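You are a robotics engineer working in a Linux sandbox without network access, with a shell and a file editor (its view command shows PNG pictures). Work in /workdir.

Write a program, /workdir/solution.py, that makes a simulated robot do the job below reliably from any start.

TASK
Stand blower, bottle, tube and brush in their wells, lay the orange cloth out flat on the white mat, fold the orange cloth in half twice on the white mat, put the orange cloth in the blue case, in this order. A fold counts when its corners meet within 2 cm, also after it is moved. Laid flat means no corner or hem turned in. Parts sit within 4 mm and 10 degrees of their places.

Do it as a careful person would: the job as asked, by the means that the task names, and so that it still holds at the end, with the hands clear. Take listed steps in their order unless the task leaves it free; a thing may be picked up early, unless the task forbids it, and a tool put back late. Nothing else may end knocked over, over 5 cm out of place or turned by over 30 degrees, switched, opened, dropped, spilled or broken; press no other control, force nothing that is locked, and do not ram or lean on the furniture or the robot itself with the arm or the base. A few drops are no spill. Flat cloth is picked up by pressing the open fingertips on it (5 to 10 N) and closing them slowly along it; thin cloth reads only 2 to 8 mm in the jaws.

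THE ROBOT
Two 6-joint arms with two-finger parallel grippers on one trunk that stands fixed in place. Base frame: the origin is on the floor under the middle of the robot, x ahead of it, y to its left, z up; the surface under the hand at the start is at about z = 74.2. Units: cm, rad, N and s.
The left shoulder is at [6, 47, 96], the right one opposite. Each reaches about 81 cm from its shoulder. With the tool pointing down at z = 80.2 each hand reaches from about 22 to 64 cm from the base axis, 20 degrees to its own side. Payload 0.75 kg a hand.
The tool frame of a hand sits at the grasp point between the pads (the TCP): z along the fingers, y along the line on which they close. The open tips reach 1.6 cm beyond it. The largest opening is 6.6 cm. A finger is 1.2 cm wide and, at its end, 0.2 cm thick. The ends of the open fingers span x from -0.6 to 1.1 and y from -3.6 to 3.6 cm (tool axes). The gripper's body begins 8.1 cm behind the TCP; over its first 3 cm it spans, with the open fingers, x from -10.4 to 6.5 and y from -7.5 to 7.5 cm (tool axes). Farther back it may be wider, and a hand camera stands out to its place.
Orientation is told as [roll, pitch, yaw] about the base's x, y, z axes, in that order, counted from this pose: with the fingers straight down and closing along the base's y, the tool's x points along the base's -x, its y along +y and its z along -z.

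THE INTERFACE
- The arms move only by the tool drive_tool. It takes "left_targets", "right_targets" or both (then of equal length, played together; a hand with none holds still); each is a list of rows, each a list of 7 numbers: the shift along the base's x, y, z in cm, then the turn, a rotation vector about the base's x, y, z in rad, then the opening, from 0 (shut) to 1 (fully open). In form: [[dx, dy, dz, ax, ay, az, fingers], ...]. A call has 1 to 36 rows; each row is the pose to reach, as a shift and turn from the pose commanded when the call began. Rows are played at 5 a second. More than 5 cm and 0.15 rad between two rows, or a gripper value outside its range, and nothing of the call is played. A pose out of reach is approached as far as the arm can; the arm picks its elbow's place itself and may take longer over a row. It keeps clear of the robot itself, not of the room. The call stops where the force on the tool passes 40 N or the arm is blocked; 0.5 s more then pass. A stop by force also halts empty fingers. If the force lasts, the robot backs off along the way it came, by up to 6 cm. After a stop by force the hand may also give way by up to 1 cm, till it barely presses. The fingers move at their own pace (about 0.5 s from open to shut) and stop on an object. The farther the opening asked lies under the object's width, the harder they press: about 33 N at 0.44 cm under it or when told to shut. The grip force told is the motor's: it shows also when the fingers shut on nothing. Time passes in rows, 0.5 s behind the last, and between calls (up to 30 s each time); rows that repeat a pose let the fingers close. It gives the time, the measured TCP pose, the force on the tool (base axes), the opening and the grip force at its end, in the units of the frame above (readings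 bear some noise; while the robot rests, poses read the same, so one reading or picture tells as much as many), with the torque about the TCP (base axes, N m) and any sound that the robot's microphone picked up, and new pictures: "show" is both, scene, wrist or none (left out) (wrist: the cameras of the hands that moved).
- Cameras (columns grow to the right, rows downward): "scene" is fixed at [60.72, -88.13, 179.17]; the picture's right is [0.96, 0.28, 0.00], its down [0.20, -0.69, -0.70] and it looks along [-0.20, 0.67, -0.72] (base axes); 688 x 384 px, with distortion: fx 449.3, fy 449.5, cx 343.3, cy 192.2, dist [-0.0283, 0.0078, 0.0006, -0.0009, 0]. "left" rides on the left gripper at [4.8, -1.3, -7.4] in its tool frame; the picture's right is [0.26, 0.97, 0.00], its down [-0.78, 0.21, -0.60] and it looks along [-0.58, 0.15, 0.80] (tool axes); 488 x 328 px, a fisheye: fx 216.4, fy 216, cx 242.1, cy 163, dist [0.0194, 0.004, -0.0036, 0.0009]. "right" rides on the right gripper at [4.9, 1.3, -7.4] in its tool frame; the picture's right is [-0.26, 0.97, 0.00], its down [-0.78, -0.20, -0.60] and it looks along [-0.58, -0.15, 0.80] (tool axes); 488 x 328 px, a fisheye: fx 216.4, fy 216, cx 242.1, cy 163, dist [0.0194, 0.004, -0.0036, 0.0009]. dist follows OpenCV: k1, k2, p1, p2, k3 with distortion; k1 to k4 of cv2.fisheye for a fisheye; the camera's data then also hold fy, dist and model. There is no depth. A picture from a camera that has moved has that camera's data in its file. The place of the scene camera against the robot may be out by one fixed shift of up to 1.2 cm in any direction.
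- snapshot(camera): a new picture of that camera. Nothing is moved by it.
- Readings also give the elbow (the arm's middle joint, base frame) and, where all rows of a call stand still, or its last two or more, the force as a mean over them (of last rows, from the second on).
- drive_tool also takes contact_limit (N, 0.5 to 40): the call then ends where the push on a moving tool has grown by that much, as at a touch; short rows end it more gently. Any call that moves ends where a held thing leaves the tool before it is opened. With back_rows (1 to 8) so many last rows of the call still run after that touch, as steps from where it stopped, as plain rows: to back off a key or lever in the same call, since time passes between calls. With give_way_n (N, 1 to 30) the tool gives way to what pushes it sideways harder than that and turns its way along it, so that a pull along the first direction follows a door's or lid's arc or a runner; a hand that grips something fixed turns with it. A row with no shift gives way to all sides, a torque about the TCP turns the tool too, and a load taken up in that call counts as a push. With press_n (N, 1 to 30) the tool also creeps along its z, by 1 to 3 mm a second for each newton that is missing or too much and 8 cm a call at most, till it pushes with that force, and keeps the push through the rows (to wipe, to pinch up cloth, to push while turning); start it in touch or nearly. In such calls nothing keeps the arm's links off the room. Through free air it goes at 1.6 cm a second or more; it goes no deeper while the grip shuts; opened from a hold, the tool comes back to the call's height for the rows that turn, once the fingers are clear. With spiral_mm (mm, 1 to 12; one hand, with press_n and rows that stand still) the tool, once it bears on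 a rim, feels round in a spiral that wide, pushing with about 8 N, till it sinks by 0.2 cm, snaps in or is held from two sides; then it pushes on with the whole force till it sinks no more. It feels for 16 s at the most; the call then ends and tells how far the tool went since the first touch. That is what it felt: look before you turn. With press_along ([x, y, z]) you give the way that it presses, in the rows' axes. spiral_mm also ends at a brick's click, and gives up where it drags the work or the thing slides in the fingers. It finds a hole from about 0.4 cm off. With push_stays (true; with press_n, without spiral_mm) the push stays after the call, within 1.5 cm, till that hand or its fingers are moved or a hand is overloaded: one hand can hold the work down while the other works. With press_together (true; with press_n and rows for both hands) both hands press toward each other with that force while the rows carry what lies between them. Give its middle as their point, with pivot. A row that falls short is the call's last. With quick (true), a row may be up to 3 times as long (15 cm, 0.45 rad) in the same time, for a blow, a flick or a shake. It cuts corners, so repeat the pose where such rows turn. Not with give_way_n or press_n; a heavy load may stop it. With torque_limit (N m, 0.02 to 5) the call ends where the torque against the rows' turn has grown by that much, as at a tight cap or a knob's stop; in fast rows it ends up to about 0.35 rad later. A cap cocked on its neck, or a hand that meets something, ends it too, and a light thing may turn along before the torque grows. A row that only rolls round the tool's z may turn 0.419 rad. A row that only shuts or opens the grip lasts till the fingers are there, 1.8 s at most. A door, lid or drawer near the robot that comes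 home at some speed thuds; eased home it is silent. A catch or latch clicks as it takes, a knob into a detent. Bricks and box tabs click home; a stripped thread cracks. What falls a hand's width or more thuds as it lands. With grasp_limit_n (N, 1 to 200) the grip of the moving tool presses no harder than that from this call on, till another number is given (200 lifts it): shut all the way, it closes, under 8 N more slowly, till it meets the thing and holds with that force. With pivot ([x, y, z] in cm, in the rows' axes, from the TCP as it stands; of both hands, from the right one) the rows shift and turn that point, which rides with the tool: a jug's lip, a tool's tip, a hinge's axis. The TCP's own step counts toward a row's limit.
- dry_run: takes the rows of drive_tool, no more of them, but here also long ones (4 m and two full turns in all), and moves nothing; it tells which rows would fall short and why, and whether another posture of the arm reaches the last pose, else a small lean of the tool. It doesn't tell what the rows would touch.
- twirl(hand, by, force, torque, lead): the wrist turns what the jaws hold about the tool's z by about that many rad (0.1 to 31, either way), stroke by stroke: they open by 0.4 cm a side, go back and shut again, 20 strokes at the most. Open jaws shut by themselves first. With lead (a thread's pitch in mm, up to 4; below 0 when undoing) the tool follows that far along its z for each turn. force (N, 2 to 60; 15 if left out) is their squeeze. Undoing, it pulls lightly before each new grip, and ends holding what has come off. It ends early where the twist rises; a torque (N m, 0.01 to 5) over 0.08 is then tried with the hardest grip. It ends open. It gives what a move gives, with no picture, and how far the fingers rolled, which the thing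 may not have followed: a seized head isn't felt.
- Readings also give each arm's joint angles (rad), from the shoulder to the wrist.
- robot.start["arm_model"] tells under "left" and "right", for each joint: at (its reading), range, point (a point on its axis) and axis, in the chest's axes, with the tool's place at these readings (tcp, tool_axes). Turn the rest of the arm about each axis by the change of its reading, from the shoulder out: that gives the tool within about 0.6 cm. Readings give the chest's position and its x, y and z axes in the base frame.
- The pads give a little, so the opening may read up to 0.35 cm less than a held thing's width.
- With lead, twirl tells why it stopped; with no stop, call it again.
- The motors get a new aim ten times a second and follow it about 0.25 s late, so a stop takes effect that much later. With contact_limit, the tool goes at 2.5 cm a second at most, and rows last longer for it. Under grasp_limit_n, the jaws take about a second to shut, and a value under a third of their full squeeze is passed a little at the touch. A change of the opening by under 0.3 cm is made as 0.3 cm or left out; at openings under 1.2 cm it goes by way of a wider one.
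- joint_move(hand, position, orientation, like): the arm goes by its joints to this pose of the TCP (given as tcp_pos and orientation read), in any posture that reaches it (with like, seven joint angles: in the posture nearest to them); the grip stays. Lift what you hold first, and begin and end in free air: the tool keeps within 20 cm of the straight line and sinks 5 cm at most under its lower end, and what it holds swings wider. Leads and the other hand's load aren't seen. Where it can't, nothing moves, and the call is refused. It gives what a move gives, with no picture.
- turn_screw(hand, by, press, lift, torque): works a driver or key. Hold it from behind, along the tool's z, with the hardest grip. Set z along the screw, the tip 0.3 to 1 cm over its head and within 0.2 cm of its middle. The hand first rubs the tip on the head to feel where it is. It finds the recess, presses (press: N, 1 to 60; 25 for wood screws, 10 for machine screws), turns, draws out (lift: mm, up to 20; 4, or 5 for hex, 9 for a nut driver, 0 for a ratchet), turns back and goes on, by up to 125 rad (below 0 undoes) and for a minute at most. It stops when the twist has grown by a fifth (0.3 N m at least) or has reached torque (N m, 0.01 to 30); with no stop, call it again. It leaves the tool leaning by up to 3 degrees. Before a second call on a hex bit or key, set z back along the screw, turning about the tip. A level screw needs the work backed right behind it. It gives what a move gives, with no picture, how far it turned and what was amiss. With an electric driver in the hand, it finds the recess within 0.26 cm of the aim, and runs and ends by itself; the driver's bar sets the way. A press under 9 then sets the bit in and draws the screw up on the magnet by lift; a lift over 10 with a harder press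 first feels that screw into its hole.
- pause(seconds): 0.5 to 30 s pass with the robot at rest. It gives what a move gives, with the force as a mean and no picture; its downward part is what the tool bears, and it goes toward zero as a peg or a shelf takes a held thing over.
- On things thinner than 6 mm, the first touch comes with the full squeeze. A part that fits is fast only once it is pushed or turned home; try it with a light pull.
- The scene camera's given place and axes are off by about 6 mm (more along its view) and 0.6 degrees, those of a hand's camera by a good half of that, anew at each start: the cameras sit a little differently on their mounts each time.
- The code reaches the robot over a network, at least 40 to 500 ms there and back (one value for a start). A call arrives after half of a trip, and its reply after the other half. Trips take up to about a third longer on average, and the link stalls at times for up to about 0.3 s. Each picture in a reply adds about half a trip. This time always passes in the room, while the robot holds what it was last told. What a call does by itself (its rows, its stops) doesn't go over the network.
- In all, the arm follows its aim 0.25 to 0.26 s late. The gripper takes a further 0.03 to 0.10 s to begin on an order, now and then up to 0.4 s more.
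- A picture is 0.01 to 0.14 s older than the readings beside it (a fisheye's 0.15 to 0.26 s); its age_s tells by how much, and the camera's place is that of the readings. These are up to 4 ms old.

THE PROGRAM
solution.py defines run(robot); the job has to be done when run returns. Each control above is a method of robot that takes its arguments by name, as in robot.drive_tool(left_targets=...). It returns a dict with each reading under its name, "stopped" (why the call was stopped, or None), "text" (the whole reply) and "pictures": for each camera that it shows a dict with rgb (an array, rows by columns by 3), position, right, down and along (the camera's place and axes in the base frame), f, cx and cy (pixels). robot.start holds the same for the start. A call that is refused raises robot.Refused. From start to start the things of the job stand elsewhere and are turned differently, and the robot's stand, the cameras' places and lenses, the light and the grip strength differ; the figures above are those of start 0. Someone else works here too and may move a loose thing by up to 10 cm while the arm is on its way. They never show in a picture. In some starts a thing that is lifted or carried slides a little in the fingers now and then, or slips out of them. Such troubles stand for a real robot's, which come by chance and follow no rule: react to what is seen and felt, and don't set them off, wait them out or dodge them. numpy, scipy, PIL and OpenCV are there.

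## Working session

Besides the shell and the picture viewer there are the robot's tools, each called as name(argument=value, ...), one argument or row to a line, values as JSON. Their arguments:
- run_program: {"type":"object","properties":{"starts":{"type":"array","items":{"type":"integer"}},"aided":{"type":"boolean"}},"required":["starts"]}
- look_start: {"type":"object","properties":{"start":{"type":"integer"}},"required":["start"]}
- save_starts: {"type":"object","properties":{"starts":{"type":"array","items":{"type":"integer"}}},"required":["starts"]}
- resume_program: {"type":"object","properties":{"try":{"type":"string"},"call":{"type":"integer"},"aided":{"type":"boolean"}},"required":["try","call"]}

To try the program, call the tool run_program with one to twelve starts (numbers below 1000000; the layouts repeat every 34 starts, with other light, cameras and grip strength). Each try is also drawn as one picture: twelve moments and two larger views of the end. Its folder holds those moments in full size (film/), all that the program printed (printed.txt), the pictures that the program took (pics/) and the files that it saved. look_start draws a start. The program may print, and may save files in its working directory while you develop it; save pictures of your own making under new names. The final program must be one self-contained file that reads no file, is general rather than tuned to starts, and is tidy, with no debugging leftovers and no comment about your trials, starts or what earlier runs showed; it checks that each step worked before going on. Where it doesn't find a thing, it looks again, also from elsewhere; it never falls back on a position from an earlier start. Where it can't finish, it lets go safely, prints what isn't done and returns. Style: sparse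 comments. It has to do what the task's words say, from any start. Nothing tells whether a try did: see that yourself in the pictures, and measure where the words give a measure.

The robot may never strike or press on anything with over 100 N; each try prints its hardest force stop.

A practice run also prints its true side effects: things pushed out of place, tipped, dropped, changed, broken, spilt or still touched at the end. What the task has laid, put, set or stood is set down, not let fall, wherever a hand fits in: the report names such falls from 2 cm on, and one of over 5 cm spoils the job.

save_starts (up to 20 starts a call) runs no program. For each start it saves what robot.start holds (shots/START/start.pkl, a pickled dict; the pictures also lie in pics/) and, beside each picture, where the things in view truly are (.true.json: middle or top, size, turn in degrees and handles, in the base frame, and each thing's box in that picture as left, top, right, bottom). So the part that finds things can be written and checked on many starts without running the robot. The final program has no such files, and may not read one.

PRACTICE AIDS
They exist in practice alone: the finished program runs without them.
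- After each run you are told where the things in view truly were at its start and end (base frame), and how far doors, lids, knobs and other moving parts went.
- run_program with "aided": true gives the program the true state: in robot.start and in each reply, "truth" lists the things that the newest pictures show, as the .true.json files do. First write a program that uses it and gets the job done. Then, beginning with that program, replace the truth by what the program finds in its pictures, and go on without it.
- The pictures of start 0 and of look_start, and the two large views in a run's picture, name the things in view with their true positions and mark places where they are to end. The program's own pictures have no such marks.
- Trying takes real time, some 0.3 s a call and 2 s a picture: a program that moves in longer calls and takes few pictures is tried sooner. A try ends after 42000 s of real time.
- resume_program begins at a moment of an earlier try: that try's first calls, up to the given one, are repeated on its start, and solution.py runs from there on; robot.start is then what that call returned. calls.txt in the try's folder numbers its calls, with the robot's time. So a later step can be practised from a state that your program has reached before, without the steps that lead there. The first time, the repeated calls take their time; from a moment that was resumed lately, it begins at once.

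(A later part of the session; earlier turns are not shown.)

View /workdir/v/a.png

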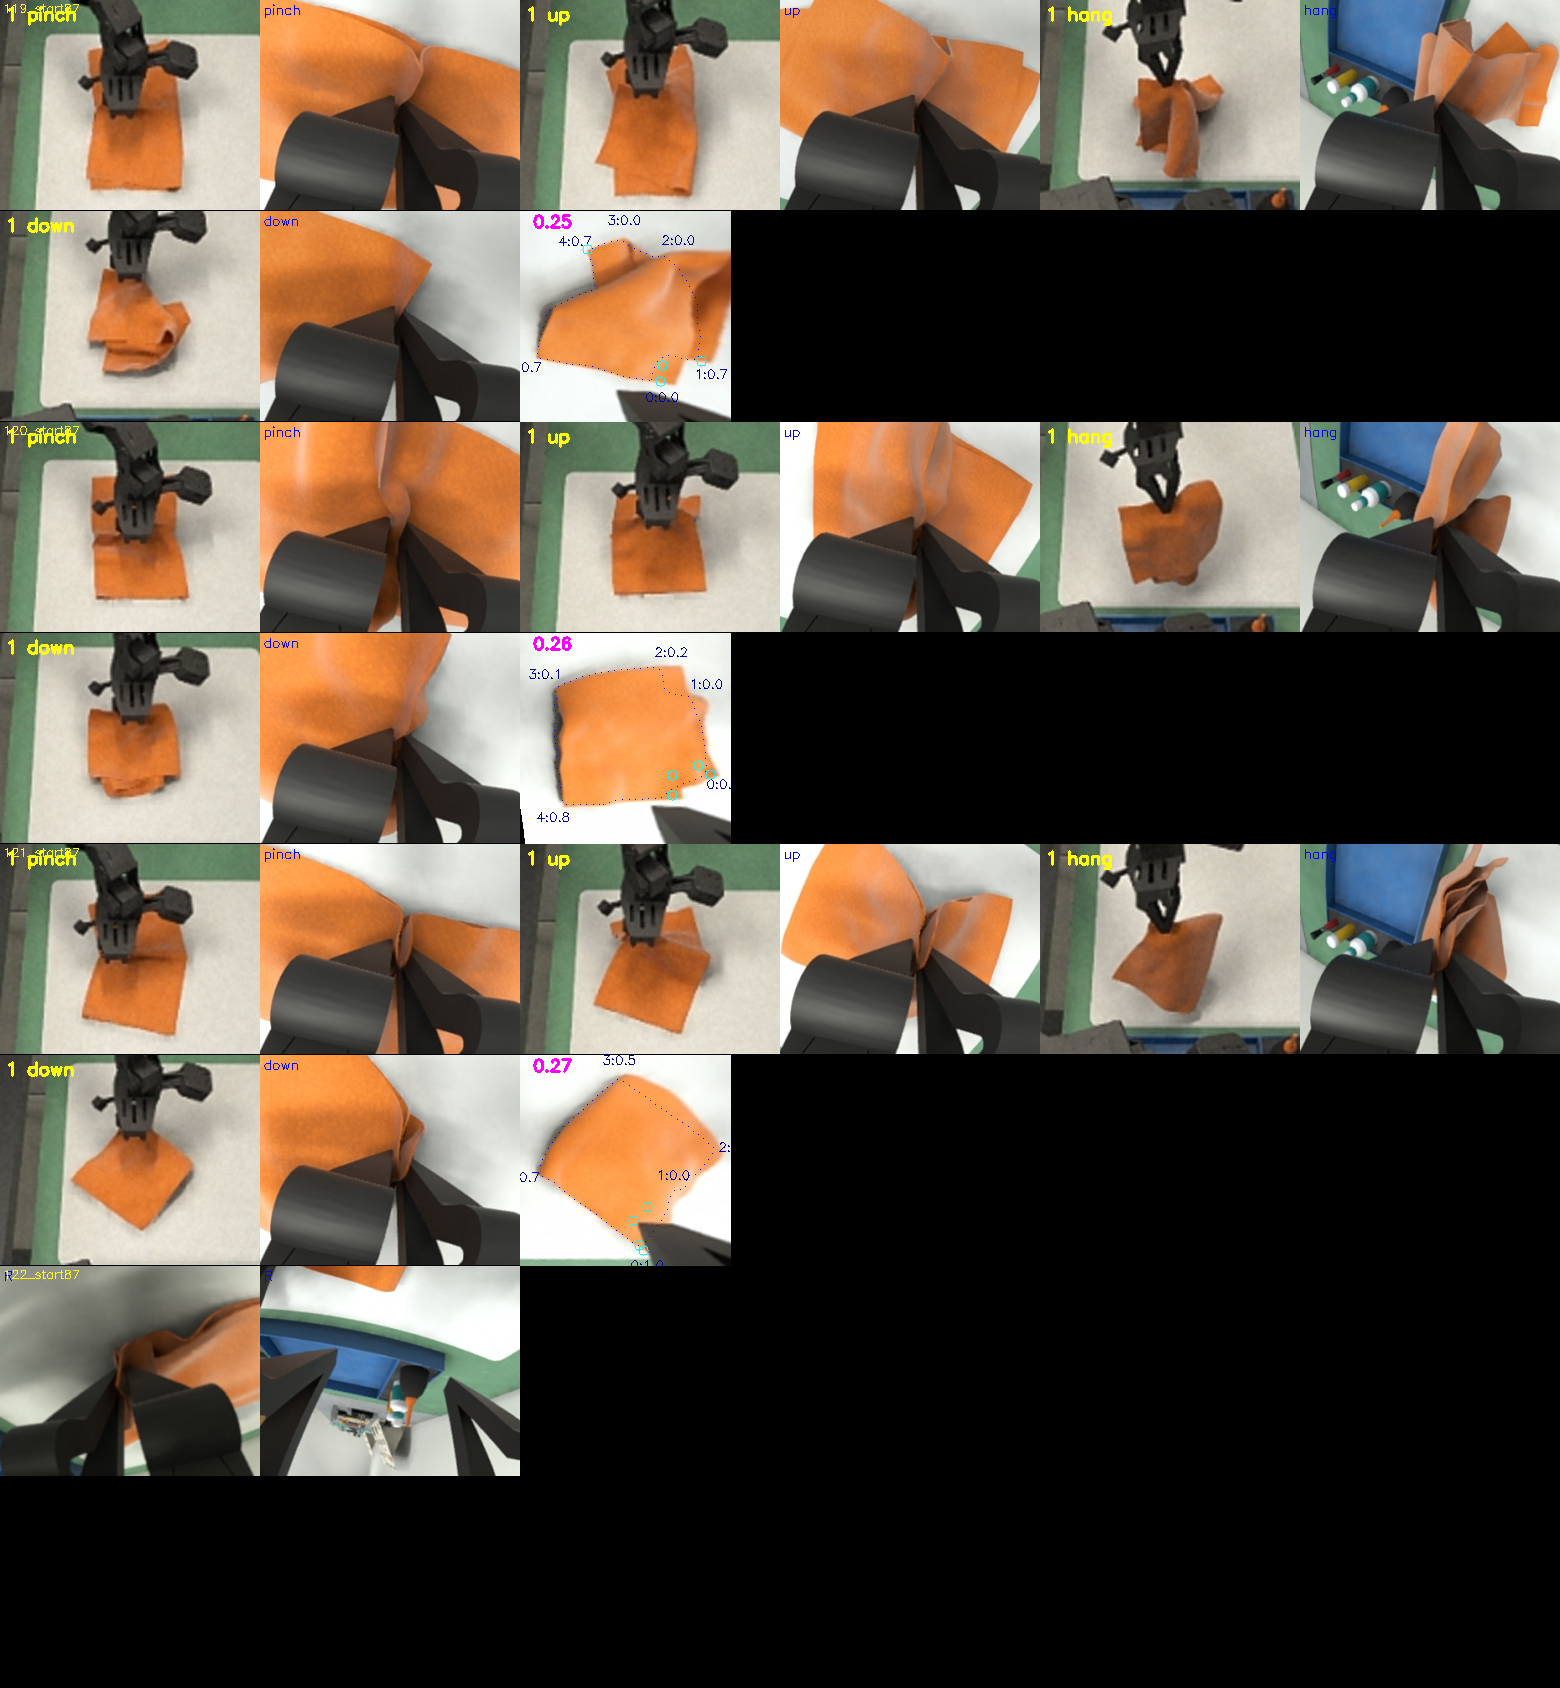

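```bash
cd /workdir && wc -l src/*.py dev.py && cat build.sh && cat src/a_core.py
```

```text
   659 src/a_core.py
    86 src/b_survey.py
   227 src/c_things.py
   502 src/d_items.py
   130 src/e_outline.py
   427 src/f_cloth.py
   119 src/g_fold.py
    67 src/h_job.py
    15 src/z_run.py
   449 dev.py
  2681 total
#!/bin/bash
# usage: build.sh [experiment.py]
cd /workdir
if [ -n "$1" ]; then cat src/[a-y]_*.py dev.py "$1" > solution.py; else cat src/[a-z]_*.py | grep -v "#D$" > solution.py; fi
cat src/[a-y]_*.py dev.py > lib.py
python3 -c "import ast;ast.parse(open('solution.py').read())"
"""Packs a cleaning kit: four items into their wells, then a cloth, spread and folded twice, into the case."""
import contextlib
import copy
import itertools

import cv2
import numpy as np
from scipy import ndimage, optimize
from scipy.spatial.transform import Rotation

TABLE_Z, MAT_Z = 74.0, 74.2
MAT_HALF = 19.5
NEAR_EDGE, FAR_WALL, SIDE_WALL = -23.5, 31.5, 61.5  # the table's bounds, from the middle of the mat
STAND_X, STAND_Z = 18.0, 83.4  # the front edge of the plate that carries the arms
UP = np.array([0.0, 0.0, 1.0])
TOOL_DOWN = np.diag([-1.0, 1.0, -1.0])
JOINTS = [0, 1, 3, 4, 5, 6]
FULL_OPEN = 6.6
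HAND_LENGTH, EASY_REACH = 21.6, 57.5
TIP = np.array([0.26, 0.0, 1.6])


class Trouble(Exception):
    """A step that cannot be done."""


class OutOfReach(Trouble):
    pass


# ---------------------------------------------------------------- geometry

def rot(vector):
    return cv2.Rodrigues(np.asarray(vector, float))[0]


def rotvec(matrix):
    return Rotation.from_matrix(matrix).as_rotvec()


def orthonormal(matrix):
    u, _, v = np.linalg.svd(np.asarray(matrix, float))
    return u @ v


def norm(v):
    return np.linalg.norm(v, axis=-1)


def unit(v):
    v = np.asarray(v, float)
    return v / (norm(v)[..., None] + 1e-12)


def at_height(xy, z):
    xy = np.asarray(xy, float)
    return np.concatenate([xy[..., :2], np.broadcast_to(z, xy.shape[:-1])[..., None]], -1)


def heading(angle):
    return np.array([np.cos(angle), np.sin(angle), 0.0])


def bearing(v):
    return np.arctan2(v[1], v[0])


def cross(a, b):
    return a[..., 0] * b[..., 1] - a[..., 1] * b[..., 0]


def wrap(angle, period=2 * np.pi):
    return (angle + period / 2) % period - period / 2


def attitude(yaw, tilt=0.0, roll=0.0):
    """Fingers down, swung by tilt towards the bearing yaw, then rolled about their own axis."""
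    return rot(UP * yaw) @ rot([0, -tilt, 0]) @ rot(UP * roll) @ TOOL_DOWN


def sample(image, uv):
    uv = np.asarray(uv, np.float32)
    flat = uv.reshape(-1, 1, 2) if uv.ndim != 3 else uv
    out = cv2.remap(image, flat, None, cv2.INTER_LINEAR, borderValue=(np.nan,) * 4)
    return out.reshape(uv.shape[:-1] + image.shape[2:])


def peak(profile, score=None):
    """Sub-sample place and height of each row's maximum."""
    score = np.nan_to_num(profile if score is None else score)
    rows = np.arange(len(profile))
    j = np.clip(score.argmax(1), 1, profile.shape[1] - 2)
    a, b, c = (np.nan_to_num(profile[rows, j + k]) for k in (-1, 0, 1))
    shift = np.clip(0.5 * (a - c) / np.minimum(a - 2 * b + c, -1e-6), -1, 1)
    return j + shift, np.where((b >= a) & (b >= c), score[rows, j], 0)


# ---------------------------------------------------------------- cameras

BLACK, WHITE, GREEN, TEAL, YELLOW, ORANGE, RED, BLUE = range(8)
# each colour as it is lit plainly, with a sheen, and in shade
PALETTE = np.array([[(32, 32, 32)] * 3, [(130, 130, 130)] * 3, [(82, 116, 95), (82, 116, 95), (40, 58, 46)],
                    [(35, 105, 102), (110, 152, 150), (32, 58, 56)], [(137, 115, 29), (190, 172, 100), (70, 58, 18)],
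                    [(165, 88, 38), (190, 125, 85), (80, 42, 18)], [(100, 38, 32), (150, 90, 84), (55, 24, 21)],
                    [(70, 105, 155), (110, 135, 170), (25, 45, 75)]], np.float32)


def tint(rgb):
    level = rgb.mean(-1, keepdims=True)
    return np.concatenate([(rgb - level) / (3 * level + 12), 0.08 * np.log(np.clip(level, 32, 130))], -1)


def likeness(rgb):
    """How much each pixel is of each colour of the palette."""
    tints = tint(PALETTE).reshape(-1, 4)
    score = (tint(rgb) @ tints.T - 0.5 * norm(tints) ** 2) / 0.03**2
    score = np.exp(score.reshape(rgb.shape[:-1] + PALETTE.shape[:2]).max(-1) - score.max(-1, keepdims=True))
    return score / score.sum(-1, keepdims=True)


class View:
    """A picture with the pose of its camera."""

    def __init__(self, picture):
        self.rgb = picture["rgb"]
        self.p = np.array(picture["position"], float)
        self.R = orthonormal(np.array([picture["right"], picture["down"], picture["along"]]).T)
        self.f = np.array([picture["f"], picture.get("fy", picture["f"])])
        self.c = np.array([picture["cx"], picture["cy"]])
        self.dist = np.r_[picture.get("dist", []), np.zeros(5)]
        self.fisheye = picture.get("model") == "fisheye"
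        self.white = np.ones(3)
        self.hidden = None

    def placed(self, p, R):
        view = copy.copy(self)
        view.p, view.R = p, R
        return view

    def project(self, points):
        X = (np.asarray(points, float) - self.p) @ self.R
        k = self.dist
        if self.fisheye:
            r = np.hypot(X[..., 0], X[..., 1]) + 1e-9
            t = np.minimum(np.arctan2(r, X[..., 2]), 1.6)
            bent = t * (1 + t**2 * (k[0] + t**2 * (k[1] + t**2 * (k[2] + t**2 * k[3]))))
            return X[..., :2] * (bent / r)[..., None] * self.f + self.c
        depth = np.maximum(X[..., 2], 1.0)
        x, y = np.clip(X[..., 0] / depth, -2, 2), np.clip(X[..., 1] / depth, -2, 2)
        r2 = x * x + y * y
        s = 1 + r2 * (k[0] + r2 * (k[1] + r2 * k[4]))
        return np.stack([x * s + 2 * k[2] * x * y + k[3] * (r2 + 2 * x * x),
                         y * s + k[2] * (r2 + 2 * y * y) + 2 * k[3] * x * y], -1) * self.f + self.c

    def rays(self, uv):
        m = (np.asarray(uv, float) - self.c) / self.f
        k = self.dist
        if self.fisheye:
            t = r = norm(m) + 1e-9
            for _ in range(5):
                t = r / (1 + t**2 * (k[0] + t**2 * (k[1] + t**2 * (k[2] + t**2 * k[3]))))
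            return np.concatenate([m * (np.sin(t) / r)[..., None], np.cos(t)[..., None]], -1) @ self.R.T
        x, y = m[..., 0], m[..., 1]
        for _ in range(5):
            r2 = x * x + y * y
            s = 1 + r2 * (k[0] + r2 * (k[1] + r2 * k[4]))
            x, y = ((m[..., 0] - 2 * k[2] * x * y - k[3] * (r2 + 2 * x * x)) / s,
                    (m[..., 1] - k[2] * (r2 + 2 * y * y) - 2 * k[3] * x * y) / s)
        return unit(np.stack([x, y, np.ones_like(x)], -1)) @ self.R.T

    def on_plane(self, uv, z):
        ray = self.rays(uv)
        return self.p + ray * ((z - self.p[2]) / np.minimum(ray[..., 2], -1e-3))[..., None]

    def colours(self, blur=0.7):
        rgb = cv2.GaussianBlur(self.rgb.astype(np.float32), (0, 0), blur) / self.white.astype(np.float32)
        if self.hidden is not None:
            rgb[self.hidden] = np.nan
        return rgb

    def across(self, points, tangents, reach):
        """Pixel strips that cross an outline from its left to its right."""
        uv = self.project(points)
        t = unit(self.project(points + 0.02 * unit(tangents)) - uv)
        normal = np.c_[-t[:, 1], t[:, 0]]
        steps = np.arange(-reach, reach + 0.1, 0.5)
        return uv, normal, steps, uv[:, None] + normal[:, None] * steps[None, :, None]

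    def edges(self, points, outward, colours, reach):
        """Looks near these points for where their colours end; gives which were found, the pixels and normals."""
        uv, normal, steps, strips = self.across(points, np.cross(outward, points - self.p), reach + 4)
        rgb = sample(self.colours(0.5), strips)
        change = norm(rgb[:, 10:-6] - rgb[:, 6:-10])
        ends = (change > 7) & (change >= ndimage.maximum_filter1d(change, 3))
        if colours is not None:
            inner, outer = rgb[:, 4:-12] + 4, rgb[:, 12:-4] + 4
            brighter = np.log(inner.mean(-1) / outer.mean(-1)) * np.where(colours == BLACK, -1, 1)[:, None]
            richer = ((tint(inner) - tint(outer))[..., :3] * unit(tint(PALETTE[colours, :1])[..., :3])).sum(-1)
            ends &= np.where(colours[:, None] <= WHITE, brighter > 0.12, richer > 0.02)
        j, height = peak(change, np.where(ends, np.sqrt(change) * (1 - 0.05 * np.abs(steps[8:-8])), 0))
        return height > 0, uv + normal * (steps[8] + 0.5 * j)[:, None], normal


def greenness(rgb):
    return (rgb[..., 1] - rgb[..., 0]) / (rgb.sum(-1) + 20)


class Grid:
    """A top view of a level plane; rows run along x and columns along y."""

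    def __init__(self, centre, half, step):
        half = np.broadcast_to(half, 2)
        self.step = step
        self.origin = np.asarray(centre[:2], float) - half
        self.shape = tuple(int(round(2 * h / step)) + 1 for h in half)
        self.xy = self.origin + step * np.stack(np.indices(self.shape), -1)

    def draw(self, view, image, z):
        return sample(image, view.project(at_height(self.xy, z)))

    def cell(self, xy):
        return (np.asarray(xy)[..., :2] - self.origin) / self.step


# ---------------------------------------------------------------- the mat as a landmark

class Mat:
    def __init__(self, centre, yaw):
        self.centre, self.yaw = at_height(centre, MAT_Z), yaw
        self.R = rot(UP * yaw)
        along = np.arange(-17, 17.1)
        sides = [heading(yaw + k * np.pi / 2) for k in range(4)]
        self.edge = np.vstack([self.centre + MAT_HALF * n + np.outer(along, np.cross(n, UP)) for n in sides])
        self.tangent = np.repeat([np.cross(n, UP) for n in sides], len(along), 0)

    def point(self, x, y, z=0.0):
        return self.centre + self.R @ np.array([x, y, z], float)

    def local(self, points):
        return (at_height(points, MAT_Z) - self.centre) @ self.R[:, :2]

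    def ground(self, points):
        return np.where(np.abs(self.local(points)).max(-1) < MAT_HALF, MAT_Z, TABLE_Z)

    def on_table(self, points, margin=0.0):
        x, y = np.moveaxis(self.local(points), -1, 0)
        return (x > NEAR_EDGE + margin) & (x < FAR_WALL - margin) & (np.abs(y) < SIDE_WALL - margin)

    @classmethod
    def find(cls, views):
        """The best match of a white square in a green surround, or None."""
        grid = Grid((48, 0), (50, 60), 0.5)
        evidence = np.zeros((2,) + grid.shape, np.float32)
        for view in views:
            top = np.nan_to_num(grid.draw(view, view.colours(), MAT_Z))
            green = (greenness(top) > 0.075) & (top[..., 1] > top[..., 2])
            white = ~green & (top.min(-1) > 0.7 * top.max(-1)) & (top.min(-1) > 0.62 * np.percentile(top.min(-1), 95))
            evidence += np.array([white, green]) * (1.0 if view.fisheye else 2.0)
        offsets = Grid((0, 0), 30, 0.5).xy
        best = (0.0, None, None)
        for yaw in np.radians(np.arange(-44, 46, 2)):
            reach = np.abs(offsets @ rot(UP * yaw)[:2, :2]).max(-1)
            inner = ((reach > MAT_HALF - 4) & (reach < MAT_HALF)).astype(np.float32)
            outer = ((reach > MAT_HALF) & (reach < MAT_HALF + 3)).astype(np.float32)
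            sums = [cv2.filter2D(evidence[0] - evidence[1], -1, k / k.sum(), borderType=cv2.BORDER_CONSTANT)
                    for k in (inner, -outer)]
            score = np.minimum(sums[0], -sums[1]) + 0.5 * (sums[0] - sums[1])
            i = np.unravel_index(score.argmax(), score.shape)
            if score[i] > best[0]:
                best = (score[i], grid.xy[i], yaw)
        return cls(best[1], best[2]) if best[0] > 0.5 else None

    def edges_in(self, view, reach):
        """Edge points of the mat, the pixels where they show, and the edge normals there."""
        uv, normal, steps, strips = view.across(self.edge, self.tangent, reach + 4)
        rgb = sample(view.colours(), strips)
        red, green = rgb[..., 0], greenness(rgb)
        fits = ((green[:, :-12] - green[:, 12:] > 0.05) & (green[:, :-12] > 0.07) & (np.abs(green[:, 12:]) < 0.07)
                & (red[:, 12:] > 1.5 * red[:, :-12]) & (red[:, :-12] > 15) & (rgb[:, :-12, 1] > rgb[:, :-12, 2]))
        rise = red[:, 8:-4] - red[:, 4:-8]
        j, height = peak(rise, np.where(fits, rise, 0))
        found = height > 8
        return self.edge[found], (uv + normal * (steps[6] + 0.5 * j)[:, None])[found], normal[found]

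    def white_in(self, view):
        inside = self.centre + 0.85 * (self.edge - self.centre)
        rgb = sample(view.rgb.astype(np.float32), view.project(inside))
        rgb = rgb[(rgb.min(-1) > 70) & (rgb.min(-1) > 0.7 * rgb.max(-1)) & (rgb.max(-1) < 250)]
        return rgb / rgb.mean(-1, keepdims=True)


def finger_outline():
    """Points and tangents on the outline of the open fingertips, in tool axes."""
    runs = (([-0.22, 3.33, 1.59], [0.74, 3.33, 1.59], np.linspace(0.25, 0.75, 6), -1),
            ([-0.22, 3.33, 1.59], [-0.574, 3.425, 0.59], np.linspace(0.3, 3, 10), 1),
            ([0.74, 3.586, 1.59], [0.947, 4.005, 0.59], np.linspace(0.3, 2.5, 10), -1))
    points, tangents = [], []
    for side in (-1, 1):
        for a, b, steps, sense in runs:
            a, b = np.multiply(a, [1, side, 1]), np.multiply(b, [1, side, 1])
            points += [a + (b - a) * t for t in steps]
            tangents += [(b - a) * sense * side] * len(steps)
    return np.array(points), np.array(tangents)


# ---------------------------------------------------------------- one arm

class Arm:
    """Kinematics, calibration and motion of one arm. Poses are true TCP poses unless named nominal."""

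    # joint zeros, base shift, base tilt, link lengths, camera shift, camera turn, tool shift
    PRIOR = np.r_[0.04, 0.015, 0.015, [0.04] * 3, 2.0, 2.0, 0.6, [0.01] * 2, [0.2] * 2, [0.5] * 3, [0.006] * 3, [0.05] * 3]
    FRICTION = np.array([2.0, 19.5, 5.5, 2.0, 3.5, 1.0]) / 1000

    def __init__(self, rig, name):
        self.rig, self.name = rig, name
        self.side = 1 if name == "left" else -1
        start = rig.reading
        model = start["arm_model"][name]
        chest, axes = np.array(start["chest position"]), orthonormal(np.array(start["chest axes"]).T)
        self.q0 = np.array(model["at"])[JOINTS]
        self.limits = np.array(model["range"])[JOINTS]
        self.points = chest + np.array(model["point"])[JOINTS] @ axes.T
        self.axes = unit(np.array(model["axis"])[JOINTS]) @ axes.T
        self.p0, self.R0 = chest + axes @ model["tcp"], axes @ orthonormal(np.array(model["tool_axes"]).T)
        self.shoulder = self.points[1]
        self.errors = np.zeros(len(self.PRIOR))
        self.play = np.zeros(6)
        self.grip = 1.0
        self.white = np.ones(3)
        self.hidden = None
        self.mount = None
        self.sightings = []
        self.finger_edges = None

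    # -- model

    @property
    def q(self):
        return np.array(self.rig.reading[self.name + "_joint angles"])[JOINTS]

    @property
    def opening(self):
        return self.rig.reading[self.name + "_opening"]

    @property
    def pose(self):
< truncated lines 366-396 >
...elf.points[i]
        return R @ (self.p0 + self.R0 @ e[19:22]) + t, R @ self.R0, points, axes

    def nominal(self, q):
        return self.forward(q, np.zeros_like(self.errors))[:2]

    def inverse(self, p, R, q=None, slack=False):
        """Joint readings for a pose, well inside the joints' ranges, or None; with slack, near enough will do."""
        if q is None:
            yaw = bearing(p - 20 * R[:, 2] - self.shoulder)
            roll = rotvec(attitude(yaw).T @ R)[2]
            q = np.array([-self.side * yaw, 0.3, 1.3, 0, 1.2, roll * np.sign(self.axes[5] @ self.R0[:, 2])])
        low, high = self.limits[:, 0] + 0.08, self.limits[:, 1] - 0.08
        low[2] = 0.3 if slack else 0.45
        for _ in range(25):
            now, turn, points, axes = self.forward(q)
            miss = np.r_[p - now, 20 * rotvec(R @ turn.T)]
            if np.abs(miss).max() < 0.005:
                return q
            J = np.vstack([np.cross(axes, now - points).T, 20 * axes.T])
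            step = np.linalg.solve(J.T @ J + 0.05 * np.eye(6), J.T @ miss)
            q = np.clip(q + step * min(1, 0.5 / np.abs(step).max()), low, high)
        return q if slack and np.abs(miss).max() < 1.5 else None

    def leaning(self, tip, closing, leans):
        """The first of these leans (level vectors, rad) that leaves the arm an easy reach, else the best."""
        tilts = norm(leans)[:, None]
        along = unit(leans) * np.sin(tilts) - UP * np.cos(tilts)
        wrist = tip - HAND_LENGTH * along - self.shoulder - self.errors[6:9]
        reach = norm(wrist) + 0.25 * np.maximum(0.0, -wrist[:, 2])
        best = np.argmin(np.maximum(reach, EASY_REACH))
        z = along[best]
        y = unit(np.cross(z, heading(closing + np.pi / 2)))
        R = np.array([np.cross(y, z), y, z]).T
        return (tip - R @ TIP, R), reach[best]

    def hand(self, tip, closing, lean=np.zeros(3)):
        """A pose with the fingertips at tip and tool y along the bearing closing, leaning out as far as the reach needs."""
        outward = heading(bearing(tip - self.shoulder))
        return self.leaning(tip, closing, lean + np.outer(np.linspace(0, 1.3, 200), outward))[0]

    def radial_hand(self, tip):
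        return self.hand(tip, bearing(tip - self.shoulder) + np.pi / 2)

    def level_hand(self, tip, closing, lean=np.zeros(3)):
        """As hand, but with both fingertips at one height; None where no such pose reaches."""
        across = heading(closing + np.pi / 2)
        outward = across * np.sign(across @ (tip - self.shoulder))
        pose, reach = self.leaning(tip, closing, np.outer(np.arange(lean @ outward, 0.76, 0.02), outward))
        return pose if reach < EASY_REACH + 0.8 else None

    def reach(self, pose):
        """How far the wrist lies from the shoulder."""
        p, R = pose
        return norm(p + R @ TIP - HAND_LENGTH * R[:, 2] - self.shoulder - self.errors[6:9])

    def raised(self, pose, height):
        """The pose lifted, and drawn in as far as the reach needs."""
        p, R = pose[0] + max(height, 0) * UP, pose[1]
        return p - max(0, self.reach((p, R)) - EASY_REACH) * heading(bearing(p - self.shoulder)), R

    def reaches(self, *poses):
        """Whether these poses keep the elbow and the wrist bent."""
        return all(self.reach(pose) < EASY_REACH + 0.8 and (q := self.inverse(*pose)) is not None and q[4] > 0.17 for pose in poses)

    def camera(self, p, R, errors=None):
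        e = self.errors if errors is None else errors
        return p + R @ (self.mount[0] + e[13:16]), R @ rot(e[16:19]) @ self.mount[1]

    def view(self, reading):
        view = View(reading["pictures"][self.name])
        view.q = np.array(reading[self.name + "_joint angles"])[JOINTS]
        view.opening = reading[self.name + "_opening"]
        view.white = self.white
        p, R = self.nominal(view.q)
        if self.mount is None:
            self.mount = R.T @ (view.p - p), R.T @ view.R
        view.hidden = self.hidden if view.opening > FULL_OPEN - 0.3 else None
        # the camera's given place is finer than the joint readings
        _, _, points, axes = self.forward(view.q, np.zeros_like(self.errors))
        J = np.vstack([np.cross(axes, view.p - points).T, 20 * axes.T])
        miss = np.r_[view.p - p - R @ self.mount[0], 20 * rotvec(view.R @ (R @ self.mount[1]).T)]
        view.q = view.q + np.linalg.solve(J.T @ J + 25 * np.eye(6), J.T @ miss)
        return self.corrected(view)

    def corrected(self, view, errors=None):
        tool = self.forward(view.q, errors)[:2]
        view = view.placed(*self.camera(*tool, errors))
        view.tool = tool
        return view

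    # -- calibration

    def fit(self, scale):
        def misses(e):
            parts = [e / self.PRIOR * scale]
            for view, (points, pixels, normal) in self.sightings:
                parts.append(0.5 * ((self.corrected(view, e).project(points) - pixels) * normal).sum(1))
            if self.finger_edges:
                view, points, pixels, normal = self.finger_edges
                seen = view.placed(*self.camera(np.zeros(3), np.eye(3), e)).project(points)
                parts.append(0.7 * ((seen - pixels) * normal).sum(1))
            return np.concatenate(parts)

        for _ in range(3):
            r = misses(self.errors)
            J = np.array([misses(self.errors + d) - r for d in np.diag(self.PRIOR * 0.01)]).T / 0.01
            weight = 1 / (1 + (r / scale) ** 2)
            weight[:len(self.PRIOR)] = 1
            self.errors = self.errors - self.PRIOR * np.linalg.solve(J.T * weight @ J, J.T * weight @ r)
        return np.median(np.abs(r[len(self.PRIOR):])) * 2

    def calibrate(self, views, mat):
        """Fits the arm's errors to the mat's edges and the outline of the fingers; gives the miss in pixels."""
        backdrop = np.percentile([view.rgb.mean(-1) for view in views], 80, axis=0).astype(np.float32)
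        backdrop = cv2.GaussianBlur(backdrop, (0, 0), 0.7)
        outline, tangents = finger_outline()
        for reach in (45, 25, 12, 5, 3):
            self.sightings = [(view, mat.edges_in(self.corrected(view), reach)) for view in views]
            if reach < 30:
                in_hand = views[0].placed(*self.camera(np.zeros(3), np.eye(3)))
                uv, normal, steps, strips = in_hand.across(outline, tangents, reach + 1)
                grey = sample(backdrop, strips)
                j, height = peak(grey[:, 4:] - grey[:, :-4])
                found = height > 8
                pixels = uv + normal * (steps[2] + 0.5 * j)[:, None]
                self.finger_edges = views[0], outline[found], pixels[found], normal[found]
            miss = self.fit(reach / 10)
        blobs = ndimage.label(backdrop < 0.4 * np.percentile(backdrop, 90))[0]
        rim = np.r_[blobs[-1], blobs[:, 0], blobs[:, -1]]
        self.hidden = ndimage.binary_dilation(ndimage.binary_fill_holes(np.isin(blobs, rim[rim > 0])), iterations=3)
        whites = np.vstack([mat.white_in(self.corrected(view)) for view in views])
        if len(whites) > 20:
            self.white = np.median(whites, 0)
        return miss if sum(len(s[1][0]) for s in self.sightings) > 150 else np.inf

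    # -- motion

    def lead(self, q, play):
        """How far the joints must be told past q to get there against sag and friction."""
        _, _, points, _ = self.forward(q)
        arm = norm((0.45 * points[2] + 0.55 * points[5] - self.shoulder)[:2])
        return q + self.FRICTION * play - np.array([0, 0.0006 * arm, 0, 0, 0, 0])

    def sweep(self, start, end, shares):
        """Poses on the way between two, swung about the shoulder and with the wrist kept off its stop."""
        ends = []
        for p, R in (start, end):
            yaw = bearing(p - self.shoulder)
            R = rot(-UP * yaw) @ R
            lean = unit(np.cross(R[:, 2], UP)) * np.arccos(np.clip(-R[2, 2], -1, 1))
            ends.append(np.r_[yaw, norm((p - self.shoulder)[:2]), p[2], lean, rotvec(rot(-lean) @ R @ TOOL_DOWN)[2]])
        change = ends[1] - ends[0]
        if abs(wrap(change[-1])) < 0.6:
            change[-1] = wrap(change[-1])
        return [(at_height(self.shoulder + x[1] * heading(x[0]), x[2]), rot(UP * x[0]) @ rot(x[3:6]) @ attitude(x[6]))
                for x in ends[0] + np.outer(shares, change)]

    def passes(self, start, end):
        return self.reaches(*self.sweep(start, end, np.linspace(0.1, 0.9, 9)))

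    def rows(self, poses, grips, pace=1):
        """Rows of drive_tool that take the true tool through these poses, with the joints and their play at the end."""
        q, play = self.q, self.play
        p0, R0 = self.nominal(self.lead(q, play))
        rows, last = [], np.zeros(6)
        for (p, R), grip in zip(poses, grips):
            ahead = self.inverse(p, R, q, slack=True)
            if ahead is None:
                raise OutOfReach(f"the {self.name} hand cannot reach {np.round(p)}")
            play = np.clip(play + (ahead - q) / np.maximum(0.15 * self.FRICTION, 0.001), -1, 1)
            q = ahead
            p, R = self.nominal(self.lead(q, play))
            step = np.r_[p - p0, rotvec(R @ R0.T)] - last
            last = last + step / max(1, norm(step[:3]) / (4.9 * pace), norm(step[3:]) / (0.145 * pace))
            rows.append([*map(float, last), float(grip)])
        return rows, q, play


class Rig:
    """The robot: both arms, their cameras and the scene camera."""

    def __init__(self, robot):
        self.robot = robot
        self.reading = robot.start
        self.left, self.right = Arm(self, "left"), Arm(self, "right")
        self.arms = self.left, self.right
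        self.scene_pose = None
        self.scene_white = np.ones(3)

    def call(self, tool, **arguments):
        try:
            reply = getattr(self.robot, tool)(**arguments)
        except self.robot.Refused as refusal:
            raise Trouble(f"{tool} was refused: {refusal}") from refusal
        self.reading = {**self.reading, **reply}
        return reply

    def look(self, arm):
        return arm.view({**self.reading, **self.call("snapshot", camera=arm.name)})

    def scene(self, reply=None):
        view = View((reply or self.call("snapshot", camera="scene"))["pictures"]["scene"])
        view.white = self.scene_white
        return view.placed(*self.scene_pose) if self.scene_pose else view

    def follow(self, paths, grips=None, rest=1, **options):
        """Plays equally long lists of poses, one for each arm; gives the reason for a stop, if any."""
        grips = grips or {}
        paths = {arm: list(path) + [path[-1]] * rest for arm, path in paths.items()}
        count = len(next(iter(paths.values())))
        openings = {arm: np.r_[np.linspace(arm.grip, grips.get(arm, arm.grip), count - rest + 1)[1:],
                               [grips.get(arm, arm.grip)] * rest] for arm in paths}
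        for arm, path in paths.items():
            if count > 36:
                arm.rows(path, openings[arm])
        for part in np.array_split(np.arange(count), -(-count // 36)):
            before = {arm: arm.q for arm in paths}
            plans = {arm: arm.rows([path[i] for i in part], openings[arm][part], 3 if options.get("quick") else 1)
                     for arm, path in paths.items()}
            reply = self.call("drive_tool", **{arm.name + "_targets": plan[0] for arm, plan in plans.items()}, **options)
            for arm, (_, q, play) in plans.items():
                # a joint that has not moved has only taken up play
                taken_up = np.clip(play + (q - arm.q) / arm.FRICTION, -1, 1)
                arm.play = play if reply["stopped"] else np.where(np.abs(arm.q - before[arm]) > 0.005, play, taken_up)
                arm.grip = openings[arm][part[-1]]
            if reply["stopped"]:
                return reply["stopped"]
        return None

    def move(self, routes, grips=None, step=2.5, rest=1, **options):
        """Sweeps each arm through its list of poses, all in step."""
        def rows_for(arm, leg):
            poses = arm.sweep(*routes[arm][leg:leg + 2], np.linspace(0, 1, 7))
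            return 6 * max(max(norm(b[0] - a[0]) / step, norm(rotvec(b[1] @ a[1].T)) / min(0.1, 0.06 * step))
                           for a, b in zip(poses, poses[1:]))

        routes = {arm: [arm.pose] + list(route) for arm, route in routes.items()}
        paths = {arm: [] for arm in routes}
        for leg in range(len(next(iter(routes.values()))) - 1):
            shares = np.linspace(0, 1, int(max(rows_for(arm, leg) for arm in routes)) + 2)[1:]
            for arm, route in routes.items():
                paths[arm] += arm.sweep(*route[leg:leg + 2], shares)
        return self.follow(paths, grips, rest, **options)

    def trace(self, routes, grips=None, step=2.0, rest=1, leans=None, **options):
        """Moves the fingertips through lists of (point, bearing of closing), all in step."""
        nodes, leans = {}, {**dict.fromkeys(routes, np.zeros(3)), **(leans or {})}
        for arm, route in routes.items():
            closing = route[0][1] + wrap(arm.closing - route[0][1])
            nodes[arm] = np.array([[*arm.tip, closing]] + [[*point, angle] for point, angle in route])
        misfit = {arm: rotvec(arm.pose[1] @ arm.hand(n[0, :3], n[0, 3], leans[arm])[1].T) for arm, n in nodes.items()}
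        rows = np.max([np.maximum(norm(np.diff(n[:, :3], axis=0)) / step, np.abs(np.diff(n[:, 3])) / 0.09)
                       for n in nodes.values()], axis=0)
        rows[0] = max(rows[0], max(norm(m) for m in misfit.values()) / 0.08, 1)
        marks = np.r_[0, np.cumsum(rows)]
        times = np.linspace(0, marks[-1], int(marks[-1]) + 2)[1:]
        paths = {arm: [] for arm in routes}
        for arm, n in nodes.items():
            for time in times:
                node = np.array([np.interp(time, marks, column) for column in n.T])
                R = rot(misfit[arm] * max(0, 1 - time / marks[1])) @ arm.hand(node[:3], node[3], leans[arm])[1]
                paths[arm].append((node[:3] - R @ TIP, R))
        return self.follow(paths, grips, rest, **options)

    def go(self, arm, *poses, grip=None, **options):
        return self.move({arm: poses}, None if grip is None else {arm: grip}, **options)

    def lower(self, arm, pose, heights, **options):
        """Comes down towards a pose in stages, each of which corrects what friction left of the last."""
        for height in heights:
            if self.go(arm, (pose[0] + height * UP, pose[1]), step=0.8, **options):
                return False
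        return True

    def fingers(self, grips, rows=2, **options):
        """Sets the openings and leaves the arms as they are."""
        targets = {arm.name + "_targets": [[0.0] * 6 + [float(g)] for g in np.r_[np.linspace(arm.grip, grip, rows + 1)[1:], grip]]
                   for arm, grip in grips.items()}
        for arm, grip in grips.items():
            arm.grip = grip
        return self.call("drive_tool", **targets, **options)
```

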